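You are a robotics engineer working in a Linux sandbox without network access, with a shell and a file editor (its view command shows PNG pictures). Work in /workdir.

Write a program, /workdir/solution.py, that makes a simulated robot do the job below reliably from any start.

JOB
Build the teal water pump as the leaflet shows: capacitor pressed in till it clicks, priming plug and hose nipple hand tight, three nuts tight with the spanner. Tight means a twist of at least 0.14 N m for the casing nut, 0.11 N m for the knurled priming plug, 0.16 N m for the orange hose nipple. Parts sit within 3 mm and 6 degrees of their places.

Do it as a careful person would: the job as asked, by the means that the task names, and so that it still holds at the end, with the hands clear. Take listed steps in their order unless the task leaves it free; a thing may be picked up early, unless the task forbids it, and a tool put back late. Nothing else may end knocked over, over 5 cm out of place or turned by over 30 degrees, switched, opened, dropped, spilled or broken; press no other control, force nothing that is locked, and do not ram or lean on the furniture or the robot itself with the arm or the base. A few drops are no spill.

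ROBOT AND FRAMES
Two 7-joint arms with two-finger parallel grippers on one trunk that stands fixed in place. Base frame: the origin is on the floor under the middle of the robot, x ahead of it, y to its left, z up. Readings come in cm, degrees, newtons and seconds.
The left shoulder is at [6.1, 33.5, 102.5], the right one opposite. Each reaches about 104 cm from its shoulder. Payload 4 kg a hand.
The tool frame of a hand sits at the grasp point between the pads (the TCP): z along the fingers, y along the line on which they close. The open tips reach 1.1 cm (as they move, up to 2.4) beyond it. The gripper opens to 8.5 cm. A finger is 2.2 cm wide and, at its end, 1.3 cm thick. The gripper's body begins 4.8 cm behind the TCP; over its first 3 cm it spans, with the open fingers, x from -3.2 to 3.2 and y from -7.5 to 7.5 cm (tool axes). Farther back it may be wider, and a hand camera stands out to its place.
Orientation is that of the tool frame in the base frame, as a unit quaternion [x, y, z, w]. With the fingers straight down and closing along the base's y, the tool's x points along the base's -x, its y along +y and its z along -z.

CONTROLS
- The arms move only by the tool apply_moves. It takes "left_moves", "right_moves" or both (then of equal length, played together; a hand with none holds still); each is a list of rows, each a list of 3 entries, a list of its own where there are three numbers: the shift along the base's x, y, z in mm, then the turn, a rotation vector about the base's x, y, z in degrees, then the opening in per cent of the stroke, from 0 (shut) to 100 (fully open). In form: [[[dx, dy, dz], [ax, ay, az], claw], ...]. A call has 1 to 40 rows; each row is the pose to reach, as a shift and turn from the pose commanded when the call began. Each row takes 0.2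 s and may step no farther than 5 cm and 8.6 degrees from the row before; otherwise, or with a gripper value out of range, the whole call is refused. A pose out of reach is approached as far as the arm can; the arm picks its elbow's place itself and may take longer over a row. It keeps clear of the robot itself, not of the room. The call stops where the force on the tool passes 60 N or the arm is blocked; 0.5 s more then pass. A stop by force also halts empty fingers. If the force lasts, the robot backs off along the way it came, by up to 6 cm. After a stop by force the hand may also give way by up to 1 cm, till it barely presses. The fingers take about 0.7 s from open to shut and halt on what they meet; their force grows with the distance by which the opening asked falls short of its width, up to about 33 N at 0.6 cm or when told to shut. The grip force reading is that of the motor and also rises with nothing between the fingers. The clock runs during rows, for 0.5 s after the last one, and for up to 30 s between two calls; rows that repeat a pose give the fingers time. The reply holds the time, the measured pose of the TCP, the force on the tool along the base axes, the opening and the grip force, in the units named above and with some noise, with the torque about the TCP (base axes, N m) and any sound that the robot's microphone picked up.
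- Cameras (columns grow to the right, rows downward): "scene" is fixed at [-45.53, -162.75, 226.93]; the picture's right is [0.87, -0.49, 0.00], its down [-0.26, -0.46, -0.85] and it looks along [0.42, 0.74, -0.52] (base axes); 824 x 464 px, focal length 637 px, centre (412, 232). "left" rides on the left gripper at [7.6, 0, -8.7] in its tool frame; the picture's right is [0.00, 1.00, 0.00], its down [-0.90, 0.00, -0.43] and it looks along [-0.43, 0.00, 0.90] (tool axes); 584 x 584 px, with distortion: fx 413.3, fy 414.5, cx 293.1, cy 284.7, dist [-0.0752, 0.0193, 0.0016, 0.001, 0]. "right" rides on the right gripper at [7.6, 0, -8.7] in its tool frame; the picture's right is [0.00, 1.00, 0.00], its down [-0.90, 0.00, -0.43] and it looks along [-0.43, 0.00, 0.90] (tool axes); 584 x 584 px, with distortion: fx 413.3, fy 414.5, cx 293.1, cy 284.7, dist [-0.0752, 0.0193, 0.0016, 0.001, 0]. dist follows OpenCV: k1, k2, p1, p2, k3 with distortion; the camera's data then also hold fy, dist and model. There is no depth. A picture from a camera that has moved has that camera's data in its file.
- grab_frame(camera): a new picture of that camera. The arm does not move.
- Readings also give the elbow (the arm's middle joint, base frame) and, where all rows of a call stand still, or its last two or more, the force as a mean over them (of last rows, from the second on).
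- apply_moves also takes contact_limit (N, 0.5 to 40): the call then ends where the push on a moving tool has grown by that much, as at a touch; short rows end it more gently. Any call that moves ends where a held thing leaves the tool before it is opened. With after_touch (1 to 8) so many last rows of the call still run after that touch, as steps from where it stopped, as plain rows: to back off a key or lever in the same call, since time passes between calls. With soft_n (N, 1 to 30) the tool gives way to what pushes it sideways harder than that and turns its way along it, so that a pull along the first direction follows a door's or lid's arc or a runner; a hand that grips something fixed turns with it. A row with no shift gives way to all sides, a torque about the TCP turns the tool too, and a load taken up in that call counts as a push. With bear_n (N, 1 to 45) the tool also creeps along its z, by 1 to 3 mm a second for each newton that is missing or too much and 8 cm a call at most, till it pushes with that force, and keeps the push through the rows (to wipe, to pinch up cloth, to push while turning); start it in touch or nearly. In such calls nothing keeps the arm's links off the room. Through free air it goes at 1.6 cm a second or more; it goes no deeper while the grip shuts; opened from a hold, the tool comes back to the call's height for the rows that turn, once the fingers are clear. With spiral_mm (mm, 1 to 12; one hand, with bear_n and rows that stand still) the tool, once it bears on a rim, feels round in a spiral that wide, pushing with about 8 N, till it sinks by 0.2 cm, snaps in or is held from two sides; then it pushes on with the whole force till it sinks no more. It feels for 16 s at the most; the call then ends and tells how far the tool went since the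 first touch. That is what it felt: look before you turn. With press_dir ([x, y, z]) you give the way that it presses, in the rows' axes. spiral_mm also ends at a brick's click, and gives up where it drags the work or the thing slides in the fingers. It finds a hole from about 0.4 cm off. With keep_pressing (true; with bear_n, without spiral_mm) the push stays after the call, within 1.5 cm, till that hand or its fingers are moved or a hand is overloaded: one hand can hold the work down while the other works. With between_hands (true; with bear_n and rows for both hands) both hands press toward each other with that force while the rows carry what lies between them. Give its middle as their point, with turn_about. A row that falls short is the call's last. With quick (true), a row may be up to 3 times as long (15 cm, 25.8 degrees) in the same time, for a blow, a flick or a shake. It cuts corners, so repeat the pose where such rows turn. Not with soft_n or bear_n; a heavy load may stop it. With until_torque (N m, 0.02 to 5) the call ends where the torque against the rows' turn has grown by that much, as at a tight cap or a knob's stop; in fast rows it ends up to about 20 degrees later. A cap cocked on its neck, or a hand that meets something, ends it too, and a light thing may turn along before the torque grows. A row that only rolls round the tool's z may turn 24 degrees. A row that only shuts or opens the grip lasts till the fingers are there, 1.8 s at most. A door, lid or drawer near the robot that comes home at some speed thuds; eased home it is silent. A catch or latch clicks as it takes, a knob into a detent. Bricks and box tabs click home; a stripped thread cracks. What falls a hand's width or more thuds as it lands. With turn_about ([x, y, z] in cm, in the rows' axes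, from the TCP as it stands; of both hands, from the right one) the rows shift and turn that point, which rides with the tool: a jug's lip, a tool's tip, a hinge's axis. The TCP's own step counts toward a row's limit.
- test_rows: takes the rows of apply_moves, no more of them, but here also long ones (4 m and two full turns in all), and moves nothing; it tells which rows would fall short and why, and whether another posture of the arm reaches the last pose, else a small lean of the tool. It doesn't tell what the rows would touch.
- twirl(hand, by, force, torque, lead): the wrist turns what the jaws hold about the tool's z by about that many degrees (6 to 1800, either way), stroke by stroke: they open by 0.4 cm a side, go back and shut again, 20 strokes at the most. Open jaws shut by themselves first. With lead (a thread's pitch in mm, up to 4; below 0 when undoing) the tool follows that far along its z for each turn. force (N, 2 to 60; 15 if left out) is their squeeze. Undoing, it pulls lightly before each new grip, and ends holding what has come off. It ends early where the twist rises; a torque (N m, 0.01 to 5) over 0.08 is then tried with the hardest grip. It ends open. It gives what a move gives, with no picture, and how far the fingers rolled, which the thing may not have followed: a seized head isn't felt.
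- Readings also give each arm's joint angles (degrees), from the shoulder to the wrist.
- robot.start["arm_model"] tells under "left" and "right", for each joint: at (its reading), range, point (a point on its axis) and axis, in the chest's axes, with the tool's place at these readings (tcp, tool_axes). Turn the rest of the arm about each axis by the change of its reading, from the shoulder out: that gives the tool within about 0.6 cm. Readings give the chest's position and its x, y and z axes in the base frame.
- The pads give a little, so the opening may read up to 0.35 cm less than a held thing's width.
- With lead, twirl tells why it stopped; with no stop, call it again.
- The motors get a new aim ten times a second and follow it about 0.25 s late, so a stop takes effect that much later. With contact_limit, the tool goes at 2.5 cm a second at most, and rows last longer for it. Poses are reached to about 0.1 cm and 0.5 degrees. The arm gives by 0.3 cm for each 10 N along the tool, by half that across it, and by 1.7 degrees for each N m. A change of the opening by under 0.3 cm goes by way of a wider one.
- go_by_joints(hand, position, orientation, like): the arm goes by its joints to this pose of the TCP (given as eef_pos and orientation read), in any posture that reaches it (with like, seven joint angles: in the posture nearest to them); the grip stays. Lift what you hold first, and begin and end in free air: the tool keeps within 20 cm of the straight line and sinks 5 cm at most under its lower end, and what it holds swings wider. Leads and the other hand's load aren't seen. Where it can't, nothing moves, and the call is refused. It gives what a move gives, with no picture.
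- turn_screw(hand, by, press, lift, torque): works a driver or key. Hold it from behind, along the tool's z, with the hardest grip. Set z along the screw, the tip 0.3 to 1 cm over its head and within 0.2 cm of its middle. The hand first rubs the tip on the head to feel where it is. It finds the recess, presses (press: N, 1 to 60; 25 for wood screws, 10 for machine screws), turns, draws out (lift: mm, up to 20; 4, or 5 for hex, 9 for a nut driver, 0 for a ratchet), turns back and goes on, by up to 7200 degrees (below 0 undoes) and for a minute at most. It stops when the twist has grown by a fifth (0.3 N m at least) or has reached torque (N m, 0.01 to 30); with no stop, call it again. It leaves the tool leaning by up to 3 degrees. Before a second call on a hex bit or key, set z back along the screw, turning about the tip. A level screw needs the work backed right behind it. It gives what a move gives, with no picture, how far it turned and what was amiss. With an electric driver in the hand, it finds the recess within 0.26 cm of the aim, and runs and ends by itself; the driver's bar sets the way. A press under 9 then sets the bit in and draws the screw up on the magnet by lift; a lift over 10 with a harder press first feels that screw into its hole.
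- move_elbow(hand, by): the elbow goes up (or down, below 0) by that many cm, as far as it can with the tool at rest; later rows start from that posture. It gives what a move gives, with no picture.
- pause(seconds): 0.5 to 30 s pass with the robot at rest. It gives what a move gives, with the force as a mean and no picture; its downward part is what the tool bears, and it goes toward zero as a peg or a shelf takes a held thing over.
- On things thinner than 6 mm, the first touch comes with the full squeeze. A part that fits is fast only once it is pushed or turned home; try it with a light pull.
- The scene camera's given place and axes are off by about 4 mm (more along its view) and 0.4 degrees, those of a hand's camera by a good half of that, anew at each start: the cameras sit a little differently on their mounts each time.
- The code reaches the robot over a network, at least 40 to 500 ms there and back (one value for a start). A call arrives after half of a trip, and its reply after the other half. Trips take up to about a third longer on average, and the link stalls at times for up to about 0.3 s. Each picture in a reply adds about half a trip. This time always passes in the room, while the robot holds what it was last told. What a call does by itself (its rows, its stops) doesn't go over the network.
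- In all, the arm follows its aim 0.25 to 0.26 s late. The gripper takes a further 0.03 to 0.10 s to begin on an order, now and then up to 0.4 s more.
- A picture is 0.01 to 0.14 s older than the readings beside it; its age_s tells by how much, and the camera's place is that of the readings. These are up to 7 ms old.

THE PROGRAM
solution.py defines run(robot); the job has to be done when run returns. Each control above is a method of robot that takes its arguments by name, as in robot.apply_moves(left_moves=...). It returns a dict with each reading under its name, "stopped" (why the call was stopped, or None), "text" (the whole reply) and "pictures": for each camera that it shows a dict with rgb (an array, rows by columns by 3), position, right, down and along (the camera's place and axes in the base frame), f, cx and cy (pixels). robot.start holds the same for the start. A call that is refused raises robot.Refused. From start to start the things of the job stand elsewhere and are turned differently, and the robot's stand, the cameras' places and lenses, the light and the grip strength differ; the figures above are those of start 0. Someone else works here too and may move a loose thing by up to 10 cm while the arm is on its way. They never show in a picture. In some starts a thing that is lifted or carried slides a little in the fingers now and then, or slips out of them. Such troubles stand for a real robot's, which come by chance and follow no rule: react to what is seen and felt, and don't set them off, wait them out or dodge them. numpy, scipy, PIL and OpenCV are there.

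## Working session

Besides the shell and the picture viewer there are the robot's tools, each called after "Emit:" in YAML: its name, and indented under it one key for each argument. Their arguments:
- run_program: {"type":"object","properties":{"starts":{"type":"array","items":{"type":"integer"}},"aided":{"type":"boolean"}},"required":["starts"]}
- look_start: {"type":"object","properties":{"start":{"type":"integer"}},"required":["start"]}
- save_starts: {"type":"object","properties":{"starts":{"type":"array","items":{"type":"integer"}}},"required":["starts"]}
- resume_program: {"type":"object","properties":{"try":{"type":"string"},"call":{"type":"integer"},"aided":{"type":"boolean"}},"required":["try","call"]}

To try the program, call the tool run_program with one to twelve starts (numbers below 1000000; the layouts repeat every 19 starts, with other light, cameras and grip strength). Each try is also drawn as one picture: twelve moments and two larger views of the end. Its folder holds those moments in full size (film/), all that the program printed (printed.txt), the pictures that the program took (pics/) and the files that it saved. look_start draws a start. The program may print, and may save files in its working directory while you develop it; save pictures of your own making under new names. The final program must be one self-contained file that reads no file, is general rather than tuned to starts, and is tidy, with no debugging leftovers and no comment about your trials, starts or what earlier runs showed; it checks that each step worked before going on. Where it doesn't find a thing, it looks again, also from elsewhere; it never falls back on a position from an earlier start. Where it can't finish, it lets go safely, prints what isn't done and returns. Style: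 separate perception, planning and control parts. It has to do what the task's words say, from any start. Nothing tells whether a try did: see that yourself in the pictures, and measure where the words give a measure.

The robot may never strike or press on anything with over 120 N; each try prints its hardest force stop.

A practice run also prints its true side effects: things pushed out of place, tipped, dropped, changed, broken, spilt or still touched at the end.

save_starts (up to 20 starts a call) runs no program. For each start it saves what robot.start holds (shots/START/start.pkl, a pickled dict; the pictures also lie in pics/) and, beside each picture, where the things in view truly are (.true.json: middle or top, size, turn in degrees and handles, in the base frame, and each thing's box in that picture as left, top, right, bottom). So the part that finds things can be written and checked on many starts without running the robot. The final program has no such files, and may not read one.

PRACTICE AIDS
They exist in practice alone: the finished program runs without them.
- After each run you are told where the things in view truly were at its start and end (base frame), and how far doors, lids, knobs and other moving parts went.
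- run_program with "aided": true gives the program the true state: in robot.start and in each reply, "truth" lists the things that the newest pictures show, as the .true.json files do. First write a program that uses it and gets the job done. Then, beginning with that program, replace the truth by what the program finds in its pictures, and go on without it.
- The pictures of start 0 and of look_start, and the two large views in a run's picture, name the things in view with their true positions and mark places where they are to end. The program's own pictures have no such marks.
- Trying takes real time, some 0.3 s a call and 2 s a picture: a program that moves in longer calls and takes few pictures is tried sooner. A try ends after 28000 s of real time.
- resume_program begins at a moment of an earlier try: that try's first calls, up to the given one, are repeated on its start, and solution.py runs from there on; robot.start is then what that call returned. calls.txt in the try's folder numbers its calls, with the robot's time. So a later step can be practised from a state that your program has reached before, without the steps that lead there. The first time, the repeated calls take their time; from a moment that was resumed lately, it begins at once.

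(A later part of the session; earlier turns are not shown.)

```bash
cd /workdir; cat dev/src/50_arm.py; cat dev/src/40_plan.py
```

```text
# ======================================================================================
# Control
# ======================================================================================

STROKE = 8.5
ELBOW_ROOM = 8.0


class Arm:
    """The left arm, moved by absolute poses."""

    def __init__(self, robot):
        self.robot = robot
        self.kinematics = Kinematics(robot.start["arm_model"]["left"],
                                     np.array(robot.start["chest position"]))
        self.mount = np.eye(4)
        self.opening = STROKE
        self.heard = ""
        self.load = 0.0
        self.read(robot.start)
        self.aim = self.pose

    def read(self, reply):
        self.reply = reply
        self.pose = frame(reply["left_eef_pos"], Rotation.from_quat(reply["left_orientation"]).as_matrix())
        self.width = reply["left_width"]
        self.angles = np.array(reply["left_joint angles"])
        self.force = np.array(reply.get("left_mean force", reply["left_force"]))
        self.torque = np.array(reply["left_wrist_torque"])
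        self.stopped = reply["stopped"]
        self.heard += reply["text"]
        return self.stopped

    def call(self, control, goal=None, **arguments):
        """Runs a control, keeps track of the commanded pose, and notices a lost load."""
        stopped = self.read(getattr(self.robot, control)(**arguments))
        if goal is not None and stopped and "row's line" in stopped:
            way = goal[:3, 3] - self.aim[:3, 3]
            share = (self.pose - self.aim)[:3, 3] @ way / max(way @ way, 1e-9)
            self.aim = between(self.aim, goal, np.clip(share, 0, 1))
        elif goal is not None and not stopped and np.linalg.norm((goal - self.pose)[:3, 3]) < 1.0:
            self.aim = goal
        elif control != "pause":
            self.aim = self.pose
        if self.load and (self.width < 0.6 * self.load or "left the tool" in (stopped or "")):
            self.load = 0.0
            raise Dropped("it slipped out of the fingers")
        if "left the tool" in (stopped or ""):
            raise Failed("a move was cut short")
        return stopped

    def play(self, steps, **options):
        """Runs rows given as (shift, turn, opening) from the commanded pose."""
        rows = [[[float(v) for v in np.multiply(shift, 10)], [float(v) for v in rotation],
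                 float(np.clip(100 * opening / STROKE, 0, 100))] for shift, rotation, opening in steps]
        poses = [frame(self.aim[:3, 3] + shift,
                       Rotation.from_rotvec(rotation, degrees=True).as_matrix() @ self.aim[:3, :3])
                 for shift, rotation, _ in steps]
        room = max(ELBOW_ROOM, self.kinematics.elbow_swing(self.angles, []) + 2)
        if self.kinematics.elbow_swing(self.angles, poses) > room:
            raise Failed("the elbow would swing out too far")
        self.opening = steps[-1][2]
        return self.call("apply_moves", poses[-1], left_moves=rows, **options)

    def step(self, shift=(0, 0, 0), rotation=(0, 0, 0), pace=3.0, spin=6.0, hold=0, opening=None, **options):
        """Shifts and turns the hand in a straight line, by at most pace and spin a row."""
        shift, rotation = np.array(shift, float), np.array(rotation, float)
        opening = self.opening if opening is None else opening
        count = int(np.ceil(max(np.linalg.norm(shift) / pace, np.linalg.norm(rotation) / spin, 1e-6)))
        count = min(count, 40 - hold)
        shares = [min(1, (k + 1) / count) for k in range(count + hold)]
        return self.play([(shift * s, rotation * s, opening) for s in shares], **options)

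    def move(self, pose, **options):
        return self.step(pose[:3, 3] - self.aim[:3, 3], turn_between(self.aim, pose), **options)

    def follow(self, waypoints, **options):
        """Runs through (pose, opening) pairs, one to a row."""
        return self.play([(pose[:3, 3] - self.aim[:3, 3], turn_between(self.aim, pose), opening)
                          for pose, opening in waypoints], **options)

    def orbit(self, centre, angle, hold=0):
        """Turns the hand about an upright axis."""
        waypoints = arc(self.aim, centre, 0, angle, 1 + int(abs(angle) / 6), self.opening)
        return self.follow(waypoints + waypoints[-1:] * hold)

    def settle(self, pose, within=0.04, tries=6):
        """Moves to a pose and works off the error that the joints' friction leaves."""
        self.move(pose, pace=1.5, hold=3)
        for _ in range(tries):
            miss, twist = pose[:3, 3] - self.pose[:3, 3], turn_between(self.pose, pose)
            if self.stopped or (np.linalg.norm(miss * [1, 1, 0.5]) < within and np.linalg.norm(twist) < 0.4):
                break
            self.step(0.6 * miss, twist if np.linalg.norm(twist) > 0.3 else 0 * twist, hold=3)

    def swing(self, pose, ahead=()):
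        """Goes to a pose in free air by the joints, which also renews the posture."""
        angles = self.kinematics.posture(pose, ahead)
        if angles is None:
            raise Failed("a place is out of the arm's reach")
        if self.call("go_by_joints", pose, hand="left", position=pose[:3, 3].tolist(), like=angles.tolist(),
                     orientation=Rotation.from_matrix(pose[:3, :3]).as_quat().tolist()):
            raise Failed("the arm met something on its way")

    def travel(self, pose, clear, ahead=()):
        """Goes up to the clear height, across, and down to the pose."""
        def aloft(at):
            return self.kinematics.within_reach(raised(at, max(0.0, clear - at[2, 3])))

        if self.pose[2, 3] < clear - 0.5:
            self.move(aloft(self.pose))
        self.swing(aloft(pose), [pose, *ahead])
        if np.linalg.norm(self.pose[:3, 3] - pose[:3, 3]) > 0.3:
            self.move(pose, pace=0.5, contact_limit=12)
        if self.stopped:
            raise Failed("the hand met something on its way")

    def lower(self, depth, force, pace=0.1):
        """Goes straight down; tells whether it touched something."""
        return self.step(-UP * depth, pace=pace, contact_limit=force)

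    def feel(self, force):
        """Presses down, feels round in a small spiral for the way in, and pushes on."""
        row = [[0, 0, 0], [0, 0, 0], 100 * self.opening / STROKE]
        self.call("apply_moves", left_moves=[row] * 3, bear_n=force, spiral_mm=2.5, press_dir=[0, 0, -1])

    def grip(self, opening):
        self.load = 0.0
        self.step(opening=opening, hold=1)
        return self.width

    def twist(self, centre):
        """The torque with which the hand turns a thing clockwise about an upright axis."""
        return float(self.torque[2] + np.cross(self.pose[:3, 3] - centre, self.force)[2] / 100)

    def wait(self, seconds=0.5):
        self.call("pause", seconds=seconds)

    def look(self):
        self.wait()
        picture = self.robot.grab_frame(camera="left")["pictures"]["left"]
        return View(picture, self.pose, self.width, self.mount)


# ======================================================================================
# Planning
# ======================================================================================

CAMERA_AT = np.array([7.6, 0.0, -8.7])
CAMERA_LOOK = unit([-0.43, 0.0, 0.903])
LEVEL_TILT = 25.5           # at this lean of the hand its camera looks straight down
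HAND_BODY = ((-3.8, 3.8), (-3.8, 3.8), (-14.0, -4.8))
HAND_CAMERA = ((5.0, 10.0), (-2.2, 2.2), (-11.5, -7.5))
HAND_WRIST = ((-5.0, 5.0), (-5.0, 5.0), (-35.0, -16.0))
WRIST_BACK = 30.95
WRIST_REACH = 72.3
WRIST_LEFT = 56.3           # farther left the forearm would meet the wall


def view_pose(target, distance, yaw=0.0, tilt=LEVEL_TILT):
    """The hand's pose from which its camera looks at a point."""
    axes = hand_axes(yaw, tilt)
    return frame(target - axes @ (distance * CAMERA_LOOK + CAMERA_AT), axes)


def pinch(point, width, yaw, tilt, depth):
    """The hand's pose with a point between the pads, so far behind the tips."""
    axes = hand_axes(yaw, tilt)
    return frame(point - axes[:, 2] * (tip_reach(width) - depth), axes)


def hand_points(pose, opening):
    return place(pose, np.vstack([box_points(box, 4) for box in (*finger_boxes(opening), HAND_BODY, HAND_CAMERA)]))


@dataclass
class Grip:
    """Where the fingers take a part: its width there, and the height of the tips' lowest corner."""
    width: float
    low: float
    tilt: float = 0.0
    depth: float = 0.4      # how far behind the tips the pads cross the part's axis
    spare: float = 1.6      # how much wider the fingers open to reach round it
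    offset: tuple = (0, 0)  # of the fingers from the part's axis: toward the camera, and to the left
    yaw: float = 0.0        # of the hand on the part
    period: float = 0.0     # the turn after which the same grip fits again; 0 for any

    def pose(self, foot, yaw, tilt=None):
        tilt = self.tilt if tilt is None else tilt
        height = self.low + self.depth * np.cos(np.radians(tilt)) + 1.1 * np.sin(np.radians(abs(tilt)))
        return pinch(foot + turn(UP, yaw) @ [*self.offset, height], self.width, yaw, tilt, self.depth)

    def yaws(self, pose):
        if not self.period:
            return np.arange(-90.0, 91.0, 5.0)
        return wrap(yaw_of(pose) + self.yaw + np.arange(0, 360, self.period))


@dataclass
class Seat:
    """Where a part goes, in the housing's frame."""
    part: Part
    grip: Grip
    foot: np.ndarray        # where its foot ends
    entry: float            # the height of its foot where it begins to go on
    period: float = 0.0     # the turn after which it fits again; 0 for any
    look: Part = None       # how the pump looks from then on, if that changes
    reach: float = 0.0      # if not 0, the height down to which its foot is carried
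    slack: float = 0.3      # how far short of that it may stop
    twist: float = 0.0      # for a screwed fitting, the torque to give it


CUP_GRIP = Grip(3.68, 3.9, 28, 0.95, 1.8)
SPANNER_GRIP = Grip(1.35, -0.3, spare=1.05, offset=(-7.6, 0), yaw=180, period=360)

CAPACITOR_SEAT = Seat(CAPACITOR, Grip(3.0, 3.1, 25, 1.1), CUP * [1, 1, 0] + UP * 4.3, CUP[2])
ROTOR_SEAT = Seat(ROTOR, Grip(1.2, 9.4, 28, 1.6, 2.0), UP * 3.0, 9.8)
BEARING_SEAT = Seat(BEARING, Grip(3.2, 0.15), UP * 11.2, SHAFT_TOP)
SHIELD_SEAT = Seat(SHIELD, Grip(4.15, 2.13), UP * 10.8, SHAFT_TOP, 120, SHIELDED)
GASKET_SEAT = Seat(GASKET, Grip(1.0, -0.45, spare=0.7, offset=(0, -4.0), yaw=-90, period=360),
                   UP * 12.4, 13.9, look=GASKETED, reach=14.15)
SEAL_SEAT = Seat(SEAL, Grip(2.4, 0.3), UP * 13.4, SHAFT_TOP)
IMPELLER_SEAT = Seat(IMPELLER, Grip(5.85, 0.08, spare=1.35, yaw=-6.5, period=60), UP * 14.8, SHAFT_TOP, 360)
CASING_SEAT = Seat(CASING, Grip(3.5, 4.55, 22, 0.55), UP * 12.58, STUD_TOP + 0.15, 360, CLOSED)
PLUG_SEAT = Seat(PLUG, Grip(2.2, 1.05), PLUG_PORT + UP * 11.8, 17.55, reach=17.3, slack=0.6, twist=0.17)
NIPPLE_SEAT = Seat(NIPPLE, Grip(3.3, 1.2), NIPPLE_PORT + UP * 11.78, 18.75, reach=18.45, slack=0.6, twist=0.23)

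NUT_FOOT = 13.58
NUT_SEATS = {angle: Seat(NUT, Grip(1.3, 0.1, spare=1.0, period=60), polar(STUD_CIRCLE, angle, NUT_FOOT),
                         STUD_TOP, 180, reach=14.33, slack=0.42) for angle in STUD_ANGLES}
NUT_OFFSET = 0.6            # the pads stand this far outward of a nut that they turn, to clear the casing
NUT_STROKE = 60.0
NUT_STROKES = 36            # from the start of the thread to the seat
NUT_SHUT, NUT_LOOSE = 0.9, 1.9
NUT_TWIST = 0.26
SPANNER_PLAY = 12.0         # how far the spanner turns on a nut that is already tight
SPANNER_ROOM = {0.0: (-80, 112), 120.0: (-112, 112), -120.0: (-112, 80)}   # from a stud's outward line
FITTING_LEAD = 0.17
FIRST_TURN = 130.0          # that starts a fitting's thread
LIFT_SPARE = 1.5            # how much wider than a fallen part the fingers open

STACKING_PLACE = upright((73.5, 30.3, 0), 0.0)
SCREWING_PLACE = upright((69.9, 36.5, 0), -66.0)
PARKING_PLACE = np.array([52.0, 30.0, 28.0])
TOW_PIVOT = np.array([1.7, 0.0, 0.0])
TOW_TURN = 36.0


def clearance(pose, opening, obstacles):
    """How far the hand stays from things given as points with all below them solid."""
    near = obstacles[np.linalg.norm((obstacles - pose[:3, 3])[:, :2], axis=1) < 14]
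    apart = hand_points(pose, opening)[:, None] - near
    return float(np.maximum(np.linalg.norm(apart[..., :2], axis=2), apart[..., 2]).min(initial=9.0))


def choose_grasp(kinematics, grip, pose, obstacles, goal=None, period=0.0, shun=()):
    """The hand's yaw and lean for taking a part, so that it can also be brought to a goal.

    shun: grasps at which the fingers have met something.
    """
    foot, options = pose[:3, 3], []
    heading = kinematics.heading(foot) if period else max(0.0, kinematics.heading(foot))
    for lean in (0, 6, 12, 20):
        tilt = grip.tilt + lean
        for yaw in grip.yaws(pose):
            level = grip.pose(foot, yaw, tilt)
            grasp, opening = tipping(pose) @ level, grip.width + grip.spare
            poses = [raised(grasp, 4)]
            cost = 2000 * lean + wrap(yaw - heading * bool(tilt)) ** 2
            cost += 2e4 * (hand_points(level, opening)[:, 2].min() - hand_points(grasp, opening)[:, 2].min())
            if goal is not None and period:
                carried = upright(goal[:3, 3], yaw_of(pose) + wrap(yaw_of(goal) - yaw_of(pose), period))
                poses.append(raised(carried @ inverse(pose) @ grasp, 3))
                cost += yaw_of(poses[1]) ** 2
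            if all(kinematics.reaches(p) and abs(yaw_of(p)) < 125 for p in poses):
                cost += 1e5 * max(0.0, 0.6 - clearance(grasp, opening, obstacles))
                cost += 1e4 * sum(abs(wrap(yaw - yaw_of(other), 180)) < 30 for other in shun)
                options.append((cost, yaw, tilt))
        if options and min(options)[0] < 2000 * (lean + 6):
            break
    if not options:
        raise Failed("it lies out of the arm's reach")
    return min(options)[1:]


class Ground:
    """How high things stand on the bench: holders wherever no mat shows, the known things, and the walls."""

    def __init__(self, maps, bodies, bench):
        bare = np.any([is_mat(image) & clear for image, clear in maps], 0)
        heights = np.where(cv2.medianBlur(bare.astype(np.uint8), 5), 0.0, 1.5)
        for points in bodies:
            hull = cv2.convexHull(self.cells(points)[:, ::-1].astype(np.int32))
            patch = cv2.fillConvexPoly(np.zeros_like(heights), hull, points[:, 2].max() - bench)
            heights = np.maximum(heights, cv2.dilate(patch, np.ones((7, 7))))
        heights[MAP_XS > 88.0] = heights[:, MAP_YS > 60.0] = 99.0
        self.bench, self.tops = bench, bench + heights

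    @staticmethod
    def cells(points):
        cells = np.round((points[..., :2] - [MAP_XS[0], MAP_YS[0]]) / MAP_STEP).astype(int)
        return np.clip(cells, 0, [len(MAP_XS) - 1, len(MAP_YS) - 1])

    def overlap(self, points):
        """How deep points reach into things, summed."""
        cells = self.cells(points)
        return np.clip(self.tops[cells[..., 0], cells[..., 1]] + 0.1 - points[..., 2], 0, 2).sum(-1)


@dataclass
class Lift:
    """A way to take a fallen part, and the lean of the hand that sets it down again."""
    grasp: np.ndarray
    width: float
    tilt: float
    cost: float

    def points(self, pose):
        return np.vstack([hand_points(pose, self.width + LIFT_SPARE), place(pose, box_points(HAND_WRIST, 5))])


def waist(part, pose):
    """The middle of a part's thickest piece, and its width."""
    radius, low, high = max(part.solid.cylinders)
    return place(pose, UP * (low + high) / 2), 2 * radius


def lifts(part, pose):
    """Ways to turn a fallen part: upright if the hand can lean that far, else only onto its side."""
    (point, width), axis = waist(part, pose), pose[:3, 2]
    tipping_angle = np.degrees(np.arctan2(part.solid.cylinders[0][0], part.height / 2))
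    settles = tipping_angle - 8 if tipping_angle > 45 else 0.0      # from this lean it drops onto its foot
    ends = ((0, settles, 0), (90, 0, 40), (-90, 0, 40))
    period = 180 if part.solid.reversible else 360
    yaws = np.arange(-150, 151, 30) if axis[2] < -0.9 else bearing_of(axis) + np.array([0, 180])
    for yaw, tilt, depth in itertools.product(yaws, (-35, -28, -14, 0, 14, 28, 45, 62), (1.0, 0.6, 0.25)):
        lean = np.degrees(np.arctan2(axis @ polar(1, yaw), axis[2]))
        for (end, slack, cost), turns in itertools.product(ends, (-period, 0, period)):
            needed = tilt + lean + turns - end
            setting = np.clip(np.clip(needed, -28, 62), needed - slack, needed + slack)
            if -35 <= setting <= 78 and not (end and part is IMPELLER):
                cost += max(0, setting - 62) + 0.1 * (abs(tilt) + abs(needed - setting)) - 4 * depth
                yield Lift(pinch(point, width, yaw, tilt, depth), width, setting, cost)
    if abs(axis[2]) < 0.45 and 2 < part.height < 6.5:
        for side, tilt, depth in itertools.product((90, -90), (-20, 0, 20), (0.8, 0.3)):
            grasp = pinch(place(pose, UP * part.height / 2), part.height, bearing_of(axis) + side, tilt, depth)
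            yield Lift(grasp, part.height, tilt, 50 + 0.1 * abs(tilt) - 4 * depth)


def choose_lift(kinematics, part, pose, ground, shun):
    """The best way to take a fallen part; shun: grasps at which the fingers have met something."""
    def cost(lift):
        again = sum(np.linalg.norm(turn_between(lift.grasp, grasp)) < 12 for grasp in shun)
        return lift.cost + 60 * again + 8 * ground.overlap(lift.points(lift.grasp))

    options = [lift for lift in lifts(part, pose)
               if hand_points(lift.grasp, lift.width)[:, 2].min() > ground.bench + 0.05]
    for lift in sorted(options, key=cost):
        if kinematics.can_descend(lift.grasp):
            return lift
    raise Failed("it lies out of the arm's reach")


def choose_spot(kinematics, part, pose, lift, ground):
    """The hand's pose that sets a lifted part down on the bare mat, with room to take it up again."""
    spots = np.array(list(itertools.product(np.arange(51, 80, 1.5), np.arange(4, 56, 1.5), [ground.bench])))
    options = []
    for yaw in range(-140, 141, 20):
        hand = frame(rotation=hand_axes(yaw, lift.tilt))
        rest = hand @ inverse(lift.grasp) @ pose
        (point, width), edges = waist(part, rest), place(rest, part.solid.edges.points)
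        origin = np.r_[point[:2], edges[:, 2].min()]
        hand, point, edges = shifted(hand, -origin), point - origin, edges - origin
        lying = 80 < lean_of(rest) < 100
        again = pinch(point, width, bearing_of(rest[:3, 2]) * lying, -28 * lying, 0.3)
        if abs(yaw_of(again)) > 150:
            continue
        points = np.vstack([lift.points(hand), lift.points(again), edges, ring(part.radius + 0.8, 0.2).points])
        for spot, overlap in zip(spots, ground.overlap(points + spots[:, None])):
            if kinematics.reaches(shifted(again, spot + 5 * UP)):
                cost = 8 * overlap + 0.03 * abs(yaw) + 0.1 * gap(frame(spot), pose)
                options.append((cost, shifted(hand, spot)))
    for _, hand in sorted(options, key=lambda option: option[0])[:300]:
        if kinematics.can_descend(hand):
            return hand
    raise Failed("there is no room to set it down")


def standoff(pose, distance):
    """A pose short of another from which the camera sees past the held part."""
    yaw = yaw_of(pose)
    back = shifted(pose, polar(-distance, yaw, 1.5))
    return turned(back, -15 if lean_of(pose) > 168 else 0, back[:3, 3], polar(1, yaw + 90))


def arc(pose, centre, start, end, rows, opening):
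    """Waypoints that turn the hand about an upright axis."""
    return [(turned(pose, start + (end - start) * (k + 1) / rows, centre), opening) for k in range(rows)]


def nut_hand(centre, outward):
    """The hand's pose at the start of a stroke on a nut, with its tips just over the casing's ear."""
    grip = Grip(1.3, NUT_FOOT + 0.16, offset=(NUT_OFFSET if abs(wrap(outward)) < 90 else -NUT_OFFSET, 0))
    return grip.pose(centre, wrap(outward, 180) + NUT_STROKE / 2)


def nut_stroke(start, centre, done=0.0, rows=3):
    """Waypoints that turn a nut, with a light push onto its thread."""
    return arc(raised(start, -0.04), centre, -done, -NUT_STROKE, rows, NUT_SHUT)


def nut_regrip(start, centre):
    """Waypoints that open the fingers, turn them back and shut them on the next pair of flats."""
    back = arc(start, centre, -NUT_STROKE, 0, 3, NUT_LOOSE)
    return [(nut_stroke(start, centre)[-1][0], NUT_LOOSE), *back, back[-1], (start, NUT_SHUT)]


def tow_path(start, goal):
    """Poses of the pump while it is drawn by its cup like a trailer: swivel, roll, swivel."""
    goal = upright([*goal[:2, 3], start[2, 3]], yaw_of(goal))
    first, last = place(start, TOW_PIVOT), place(goal, TOW_PIVOT)
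    heading = yaw_of(start) + wrap(bearing_of(first - last) - yaw_of(start), 180)
    corners = [start, goal]
    if abs(place(inverse(start), last)[1]) > 1.6:
        corners[1:1] = [upright(pivot - turn(UP, heading) @ TOW_PIVOT, heading) for pivot in (first, last)]
    poses = []
    for a, b in zip(corners, corners[1:]):
        count = 1 + int(np.linalg.norm(place(b, CUP) - place(a, CUP)) / 0.5)
        poses += [between(a, b, (k + 1) / count) for k in range(count)]
    return list(itertools.takewhile(lambda p: abs(wrap(yaw_of(p) - yaw_of(start))) <= TOW_TURN, poses))[:37]


def stands_at(pump, goal):
    """Whether the pump stands near enough to a working place."""
    x, y = (pump - goal)[:2, 3]
    return -0.8 < x < 0.7 and abs(y) < 2.2 and abs(wrap(yaw_of(pump) - yaw_of(goal))) < 5.5


def spanner_sweep(kinematics, pump, angle):
    """The directions of the handle, first and last, between which a nut can be turned."""
    outward = yaw_of(pump) + angle
    centre = place(pump, polar(STUD_CIRCLE, angle, STUD_TOP + 1.0))
    low, high = SPANNER_ROOM[angle]
    runs = [[]]
    for handle in outward + np.arange(high, low - 1, -2.0):
        pose = SPANNER_GRIP.pose(centre, handle + 180)
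        if kinematics.reaches(pose) and abs(yaw_of(pose)) < 106:
            runs[-1].append(handle)
        elif runs[-1]:
            runs.append([])
    handles = max(runs, key=len)
    if len(handles) < 31:
        raise Failed("there is no room for the spanner")
    sweeps = [(handles[k], handles[min(k + 35, len(handles) - 1)]) for k in range(max(1, len(handles) - 35))]
    return min(sweeps, key=lambda sweep: abs(wrap(np.mean(sweep) + 180)))


def between(start, end, share):
    rotation = Rotation.from_rotvec(turn_between(start, end) * share, degrees=True).as_matrix()
    return frame(start[:3, 3] + share * (end[:3, 3] - start[:3, 3]), rotation @ start[:3, :3])


class Kinematics:
    """The arm's chain of joints, to choose postures with the elbow up and inboard."""

    def __init__(self, model, chest):
        self.rest, self.range = np.array(model["at"]), np.array(model["range"])
        self.points, self.axes = np.array(model["point"]) + chest, unit(model["axis"])
        self.tool = frame(np.array(model["tcp"]) + chest, np.array(model["tool_axes"]).T)
        self.shoulder = self.points[1]

    def forward(self, angles):
        rotations = Rotation.from_rotvec(self.axes * (angles - self.rest)[:, None], degrees=True).as_matrix()
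        link, points, axes = np.eye(4), [], []
        for point, axis, rotation in zip(self.points, self.axes, rotations):
            points.append(place(link, point))
            axes.append(link[:3, :3] @ axis)
            link = link @ frame(point - rotation @ point, rotation)
        return link @ self.tool, np.array(points), np.array(axes)

    def correction(self, angles, pose, joints):
        """The least change of some joints that brings the tool to a pose, and the miss before it."""
        tool, points, axes = self.forward(angles)
        miss = np.r_[pose[:3, 3] - tool[:3, 3], 30 * np.radians(turn_between(tool, pose))]
        jacobian = np.c_[np.cross(axes, tool[:3, 3] - points), 30 * axes].T * joints
        step = np.degrees(jacobian.T @ np.linalg.solve(jacobian @ jacobian.T + 2 * np.eye(6), miss))
        return step * min(1, 20 / (np.abs(step).max() + 1e-9)), np.abs(miss).max()

    def solve(self, pose, swivel):
        angles = np.array([0, 45, swivel, 60, 0, 60, np.clip(-yaw_of(pose), -165, 165)], float)
        for _ in range(80):
            step, miss = self.correction(angles, pose, np.arange(7) != 2)
            if miss < 0.05:
                return angles
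            angles = np.clip(angles + step, self.range[:, 0] + 2, self.range[:, 1] - 2)
        return None

    def elbow_swing(self, angles, poses):
        """How far the elbow gets outboard of the shoulder while the tool goes through the poses."""
        here, points, _ = self.forward(angles)
        widest = points[3, 1]
        for pose in poses:
            count = 1 + int(np.linalg.norm(turn_between(here, pose)) / 5 + np.linalg.norm((pose - here)[:3, 3]) / 2)
            for k in range(count):
                angles = angles + self.correction(angles, between(here, pose, (k + 1) / count), 1)[0]
            here = pose
            widest = max(widest, self.forward(angles)[1][3, 1])
        return widest - self.shoulder[1]

    def posture(self, pose, ahead=()):
        """Joint angles for a pose that keep the elbow inboard, also through the poses ahead."""
        for swivel in range(10, 80, 10):
            angles = self.solve(pose, swivel)
            if angles is not None and self.elbow_swing(angles, ahead) < 3.0:
                return angles
        return None

    def can_descend(self, pose):
        """Whether the hand gets straight down to a pose, with the wrist bent."""
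        angles = self.posture(raised(pose, 4), [pose]) if self.reaches(raised(pose, 4)) else None
        return angles is not None and abs(angles[5]) > 15 and abs(angles[6]) < 165

    def reaches(self, pose):
        wrist = place(pose, [0, 0, -WRIST_BACK])
        return np.linalg.norm(wrist - self.shoulder) < WRIST_REACH and wrist[1] < WRIST_LEFT

    def heading(self, point):
        return bearing_of(point - self.shoulder)

    def within_reach(self, pose):
        """The pose, drawn off the wall and toward the shoulder on its level as far as needed."""
        pose = shifted(pose, [0, min(0.0, WRIST_LEFT - 0.01 - place(pose, [0, 0, -WRIST_BACK])[1]), 0])
        for _ in range(200):
            if self.reaches(pose):
                break
            pose = shifted(pose, polar(-0.2, self.heading(place(pose, [0, 0, -WRIST_BACK]))))
        return pose
```

```bash
cd /workdir; cat dev/src/10_head.py dev/src/20_parts.py
```

```text
"""Builds the teal water pump of the leaflet with the left arm.

Lengths are in cm and angles in degrees.  A pose is a 4 x 4 matrix in the base frame.
"""
import copy
import itertools
from dataclasses import dataclass, field, replace

import cv2
import numpy as np
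from scipy.ndimage import maximum_filter
from scipy.optimize import least_squares
from scipy.spatial.transform import Rotation

UP = np.array([0.0, 0.0, 1.0])


class Failed(Exception):
    """A step of the job did not work."""


class Dropped(Failed):
    """The held thing has left the fingers."""


# ======================================================================================
# Geometry
# ======================================================================================

def unit(v):
    return np.asarray(v, float) / np.linalg.norm(v, axis=-1, keepdims=True)


def wrap(angle, period=360.0):
    return (angle + period / 2) % period - period / 2


def polar(radius, angle, z=0.0):
    return np.array([radius * np.cos(np.radians(angle)), radius * np.sin(np.radians(angle)), z])


def bearing_of(v):
    return float(np.degrees(np.arctan2(v[1], v[0])))


def turn(axis, angle):
    return Rotation.from_rotvec(unit(axis) * angle, degrees=True).as_matrix()


def frame(position=(0, 0, 0), rotation=None):
    pose = np.eye(4)
    pose[:3, 3] = position
    if rotation is not None:
        pose[:3, :3] = rotation
    return pose


def upright(position, yaw=0.0):
    return frame(position, turn(UP, yaw))


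def inverse(pose):
    return frame(-pose[:3, :3].T @ pose[:3, 3], pose[:3, :3].T)


def place(pose, points):
    return np.asarray(points, float) @ pose[:3, :3].T + pose[:3, 3]


def shifted(pose, shift):
    return frame(pose[:3, 3] + shift, pose[:3, :3])


def raised(pose, height):
    return shifted(pose, UP * height)


def turned(pose, angle, centre, axis=UP):
    rotation = turn(axis, angle)
    return frame(centre + rotation @ (pose[:3, 3] - centre), rotation @ pose[:3, :3])


def yaw_of(pose):
    return bearing_of(pose[:3, 0])


def lean_of(pose):
    return float(np.degrees(np.arccos(np.clip(pose[2, 2], -1, 1))))


def tipping(pose):
    """The turn about its foot that has brought a thing from upright to its slight lean."""
    rotation = Rotation.from_rotvec(np.cross(UP, pose[:3, 2])).as_matrix()
    return frame(pose[:3, 3] - rotation @ pose[:3, 3], rotation)


def turn_between(start, end):
    return Rotation.from_matrix(end[:3, :3] @ start[:3, :3].T).as_rotvec(degrees=True)


def gap(a, b):
    """Level distance between two poses."""
    return float(np.linalg.norm(a[:2, 3] - b[:2, 3]))


def hand_axes(yaw, tilt=0.0):
    """Fingers down, leaning by tilt toward yaw, the camera on the side they lean to."""
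    return turn(UP, yaw) @ turn([0, 1, 0], -tilt) @ np.diag([1.0, -1.0, -1.0])


def tip_reach(width):
    """How far the finger tips stand beyond the tool point at an opening."""
    return float(np.sqrt(5.75 ** 2 - (width / 2 - 0.55) ** 2) - 3.3)


def finger_boxes(width):
    """Boxes in the tool's frame that hold the fingers and their links, as ranges of x, y and z."""
    half, tip = width / 2, tip_reach(width)
    boxes = np.array([[(-1.15, 1.15), (half - 0.05, half + 1.4), (tip - 4.0, tip + 0.05)],
                      [(-1.5, 1.5), (half + 0.4, half + 2.6), (tip - 5.6, tip - 3.2)],
                      [(-2.0, 2.0), (1.6, half + 2.6), (-6.3, tip - 5.2)]])
    return np.vstack([boxes, boxes * [[1], [-1], [1]]])


def box_points(box, count=2):
    return np.array(list(itertools.product(*(np.linspace(*span, count) for span in box))))


# ======================================================================================
# The parts: each in its own frame, z up from its foot
# ======================================================================================

STUD_CIRCLE = 5.6
STUD_ANGLES = (0.0, 120.0, -120.0)
STUD_TOP = 14.88
SHAFT_TOP = 16.4
CUP = np.array([-7.63, 0.0, 6.55])
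PLUG_PORT = polar(5.6, -60.0, 4.97)
NIPPLE_PORT = np.array([0.0, 0.0, 6.15])


@dataclass
class Outline:
    """Edges of a part as points with their directions; rods add view-dependent sides."""
    points: np.ndarray = field(default_factory=lambda: np.zeros((0, 3)))
    tangents: np.ndarray = field(default_factory=lambda: np.zeros((0, 3)))
    rods: tuple = ()

    def __add__(self, other):
        return Outline(np.vstack([self.points, other.points]),
                       np.vstack([self.tangents, other.tangents]), self.rods + other.rods)

    def moved(self, pose):
        rods = tuple((place(pose, a), place(pose, b), r) for a, b, r in self.rods)
        return Outline(place(pose, self.points), self.tangents @ pose[:3, :3].T, rods)

    def seen_from(self, eye):
        points, tangents = [self.points], [self.tangents]
        for a, b, radius in self.rods:
            if abs(unit(b - a) @ unit(eye - a)) > 0.98:
                continue
            side = radius * unit(np.cross(b - a, eye - a))
            for sign in (-1, 1):
                line = path([a + sign * side, b + sign * side])
                points.append(line.points)
                tangents.append(line.tangents)
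        return np.vstack(points), np.vstack(tangents)


def ring(radius, z, centre=(0, 0, 0), arc=(0.0, 360.0)):
    count = max(4, int((18 + 9 * radius) * (arc[1] - arc[0]) / 360))
    angles = arc[0] + (np.arange(count) + 0.5) / count * (arc[1] - arc[0])
    return Outline(np.array([polar(radius, a, z) + [centre[0], centre[1], 0] for a in angles]),
                   np.array([polar(1, a + 90) for a in angles]))


def path(corners, step=0.25):
    outline = Outline()
    for a, b in zip(np.array(corners[:-1], float), np.array(corners[1:], float)):
        count = max(3, int(np.linalg.norm(b - a) / step))
        along = (np.arange(count)[:, None] + 0.5) / count
        outline += Outline(a + along * (b - a), np.tile(unit(b - a), (count, 1)))
    return outline


def rod(radius, low, high, centre=(0, 0, 0)):
    return Outline(rods=((np.array([centre[0], centre[1], low]),
                          np.array([centre[0], centre[1], high]), radius),))


@dataclass
class Solid:
    """A part from any side: its edges, and the cylinders (radius, low, high) that hide some of them."""
    edges: Outline
    cylinders: tuple
    reversible: bool = False    # whether it serves either way up

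    def seen_from(self, eye):
        points, tangents = self.edges.seen_from(eye)
        probes = points[:, None] + unit(eye - points)[:, None] * np.geomspace(0.1, 9, 24)[:, None]
        radius, z = np.hypot(probes[..., 0], probes[..., 1]), probes[..., 2]
        hidden = np.any([(radius < r - 0.02) & (z > low) & (z < high) for r, low, high in self.cylinders], (0, 2))
        return points[~hidden], tangents[~hidden]


def lathed(*cylinders, bore=0.0, reversible=False):
    edges = [rod(r, low, high) + ring(r, low) + ring(r, high) for r, low, high in cylinders]
    edges += [ring(bore, z) for z in (cylinders[0][1], cylinders[-1][2]) if bore]
    return Solid(sum(edges, Outline()), cylinders, reversible)


def hexagon(across_flats, z):
    """A hexagon with a corner on the x axis."""
    return path([polar(across_flats / np.sqrt(3), 60 * k, z) for k in range(7)], 0.15)


def threefold(outline):
    return sum((outline.moved(upright((0, 0, 0), a)) for a in STUD_ANGLES), Outline())


def ear(z):
    centre = (STUD_CIRCLE, 0, 0)
    return ring(0.467, z, centre) + ring(0.98, z, centre, (-80, 80))


def flatted(radius, flat, z):
    """A circle with a flat that faces -y."""
    half = np.degrees(np.arccos(flat / radius))
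    return (ring(radius, z, arc=(half - 90, 270 - half))
            + path([polar(radius, -90 - half, z), polar(radius, half - 90, z)], 0.08))


def vanes():
    """The hollow sides of the impeller's six vanes."""
    curve = path([polar(r, 6.3 + 57 * np.log(r / 2), 0.98) for r in np.linspace(1.3, 2.75, 4)])
    return sum((curve.moved(upright((0, 0, 0), a)) for a in range(0, 360, 60)), Outline())


@dataclass(eq=False)
class Part:
    name: str
    outline: Outline
    circles: tuple          # (radius, z) of the edges round its axis that give it away
    radius: float
    height: float
    rest: float             # how high its foot stands over the bench when laid out
    period: float = 0.0     # the turn after which it looks the same; 0 for a round part
    colour: str = "grey"
    spots: tuple = ()       # (radius, z) of the faces that show that colour
    skirt: Outline = field(default_factory=Outline)     # edges that show only while it is held
    sure: float = 0.43      # the score of its outline that proves a find
    solid: Solid = None     # its shape, if it can tumble

    @property
    def extent(self):
        return float(np.linalg.norm(self.outline.points[:, :2], axis=1).max())

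    @property
    def body(self):
        """Points whose hull holds the part."""
        return np.vstack([self.outline.points, self.outline.points * [1, 1, 0]])

    def upended(self, pose):
        return pose @ frame(UP * self.height, turn([1, 0, 0], 180))


def crowned(part, height, below=Outline()):
    """The pump as it looks from above with a part uppermost."""
    return Part("pump", STUDS + below + part.outline.moved(frame(UP * height)),
                tuple((r, z + height) for r, z in part.circles), HOUSING.radius, STUD_TOP, 0.0, 120,
                part.colour, tuple((r, z + height) for r, z in part.spots))


STUDS = threefold(ring(0.3, STUD_TOP, (STUD_CIRCLE, 0, 0)) + rod(0.4, 13.6, 14.7, (STUD_CIRCLE, 0, 0)))
CUP_RIM = ring(1.55, 6.5, CUP) + ring(1.83, 6.57, CUP)
HOUSING_RIM = (ring(4.34, 11.08) + ring(4.67, 11.12)
               + threefold(ring(0.92, 11.13, (STUD_CIRCLE, 0, 0), (-120, 120))))
FINS = ring(5.7, 0.0) + ring(5.7, 9.5)
OUTLET = ring(1.2, 4.2, polar(6.6, -60.0))
CAPACITOR_LEADS = ring(0.2, 5.85) + ring(0.45, 5.85) + ring(0.7, 5.85)
CAPACITOR_LETTERS = ring(1.5, 4.4) + ring(1.5, 4.7) + ring(1.5, 5.0)
SHIELD_RIM = threefold(ear(1.59) + ring(4.7, 1.6, arc=(18, 102))) + ring(3.5, 2.05)
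STUD_END = ring(0.3, 0.0)
SHAFT_END = flatted(0.555, 0.42, 13.4)
NUT_EDGES = sum((path([polar(0.75, a, 0.05), polar(0.75, a, 0.6)], 0.1) for a in range(0, 360, 60)),
                hexagon(1.3, 0.0) + hexagon(1.3, 0.64) + ring(0.4, 0.0) + ring(0.4, 0.64))
SPANNER_RING = ring(1.02, 0.8) + ring(0.73, 0.8)
SPANNER_SHANK = sum((path([(1.4, s * 0.66, 0.55), (4.0, s * 0.55, 0.55), (10.5, s * 0.62, 0.55),
                           (13.4, s * 0.82, 0.55)], 0.4) for s in (-1, 1)), Outline())

HOUSING = Part("housing", HOUSING_RIM + ring(2.24, 9.6) + CUP_RIM + STUDS,
               ((4.34, 11.08), (4.67, 11.12), (2.24, 9.6)), 5.6, STUD_TOP, 0.0, 360)
CAPACITOR = Part("capacitor", ring(1.48, 5.7) + rod(1.5, 2.8, 5.5), ((1.48, 5.7),), 1.5, 5.8, 1.8,
                 0, "white", ((1.2, 5.7),), ring(1.5, 0.05, arc=(-50, 50)) + ring(1.5, 0.05, arc=(-45, 45)),
                 solid=lathed((1.5, 0.03, 5.75)))
ROTOR = Part("rotor", ring(1.37, 6.85) + ring(2.08, 6.8) + ring(0.77, 8.2) + ring(0.58, 8.2) + ring(0.555, 13.4)
             + rod(0.6, 8.4, 11.3) + rod(2.2, 2.0, 6.4), ((1.37, 6.85), (2.08, 6.8), (0.555, 13.4)),
             2.2, 13.4, 1.6, 0, "grey", ((1.7, 6.85),), sure=0.35,
             solid=lathed((0.58, 0.1, 1.78), (2.22, 1.78, 6.65), (0.8, 6.65, 8.17), (0.58, 8.17, 13.4)))
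BEARING = Part("bearing", ring(0.6, 0.93) + ring(0.86, 0.93) + ring(1.36, 0.9) + ring(1.57, 0.9),
               ((0.6, 0.93), (0.86, 0.93), (1.36, 0.9), (1.57, 0.9)), 1.6, 1.0, 1.0, 0,
               "grey", ((1.1, 0.9),), solid=lathed((1.58, 0.05, 0.95), bore=0.6, reversible=True))
SHIELD = Part("end shield", ring(0.72, 2.63) + ring(2.04, 2.6) + ring(3.12, 2.06) + SHIELD_RIM,
              ((0.72, 2.63), (2.04, 2.6), (3.12, 2.06), (4.7, 1.6)), 4.7, 2.6, 0.0, 120,
              "grey", ((1.4, 2.6), (4.1, 1.6)))
GASKET = Part("gasket", ring(3.66, 0.2) + ring(4.49, 0.2), ((3.66, 0.2), (4.49, 0.2)), 4.5, 0.2,
              2.0, 0, "red", ((4.07, 0.2),))
SEAL = Part("shaft seal", ring(0.615, 1.39) + ring(1.2, 1.4), ((0.615, 1.39), (1.2, 1.4)), 1.2, 1.4,
            1.0, 0, "black", ((0.9, 1.4),), solid=lathed((1.2, 0, 1.4), bore=0.615, reversible=True))
IMPELLER = Part("impeller", ring(0.7, 1.5) + ring(1.06, 1.45) + ring(2.88, 0.18) + vanes(),
                ((0.7, 1.5), (1.06, 1.45), (2.88, 0.18)), 2.9, 1.5, 1.0, 60, "brass", ((2.0, 0.4),),
                solid=lathed((2.88, 0, 0.18), (1.06, 0.18, 1.5), bore=0.62))
CASING = Part("casing", ring(1.04, 6.12) + ring(1.76, 6.1) + ring(3.7, 4.38) + ring(4.1, 3.81)
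              + threefold(ear(1.0)) + ring(0.525, 4.95, PLUG_PORT) + ring(0.92, 4.93, PLUG_PORT),
              ((1.04, 6.12), (1.76, 6.1), (4.1, 3.81)), 4.6, 6.2, 0.0, 360, "teal", ((2.8, 4.4),))
NUT = Part("nut", ring(0.4, 0.64) + hexagon(1.3, 0.58), ((0.4, 0.64), (0.68, 0.58)), 0.75, 0.65, 1.2,
           60, "grey", ((0.53, 0.64),), solid=Solid(NUT_EDGES, ((0.66, 0.0, 0.64),), reversible=True))
PLUG = Part("priming plug", ring(1.0, 2.18) + rod(1.1, 1.0, 2.0), ((1.04, 2.18),), 1.1, 2.2, 1.0, 0,
            "brass", ((0.3, 2.2), (0.7, 2.2), (0.85, 0.95), (0.2, 0.2)), solid=lathed((0.44, 0, 0.8), (1.06, 0.8, 2.16)))
NIPPLE = Part("hose nipple", ring(0.575, 4.71) + ring(0.82, 4.71) + ring(1.6, 2.28),
              ((0.575, 4.71), (0.82, 4.71), (1.6, 2.28)), 1.65, 4.7, 0.9, 0, "red", ((1.3, 2.3),),
              solid=lathed((0.98, 0.04, 0.9), (1.63, 0.9, 2.3), (0.87, 2.3, 4.7), bore=0.575))
SPANNER = Part("spanner", SPANNER_RING + SPANNER_SHANK
               + ring(1.46, 0.6, (15.05, -0.1, 0), (80, 150)) + ring(1.46, 0.6, (15.05, -0.1, 0), (215, 300)),
               ((1.02, 0.8), (0.73, 0.8)), 1.05, 0.9, 1.3, 360, "grey", ((0.88, 0.8),))

SHIELDED = crowned(SHIELD, 10.8)
GASKETED = crowned(GASKET, 12.4, SHIELD_RIM.moved(frame(UP * 10.8)))
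CLOSED = crowned(CASING, 12.58)
```

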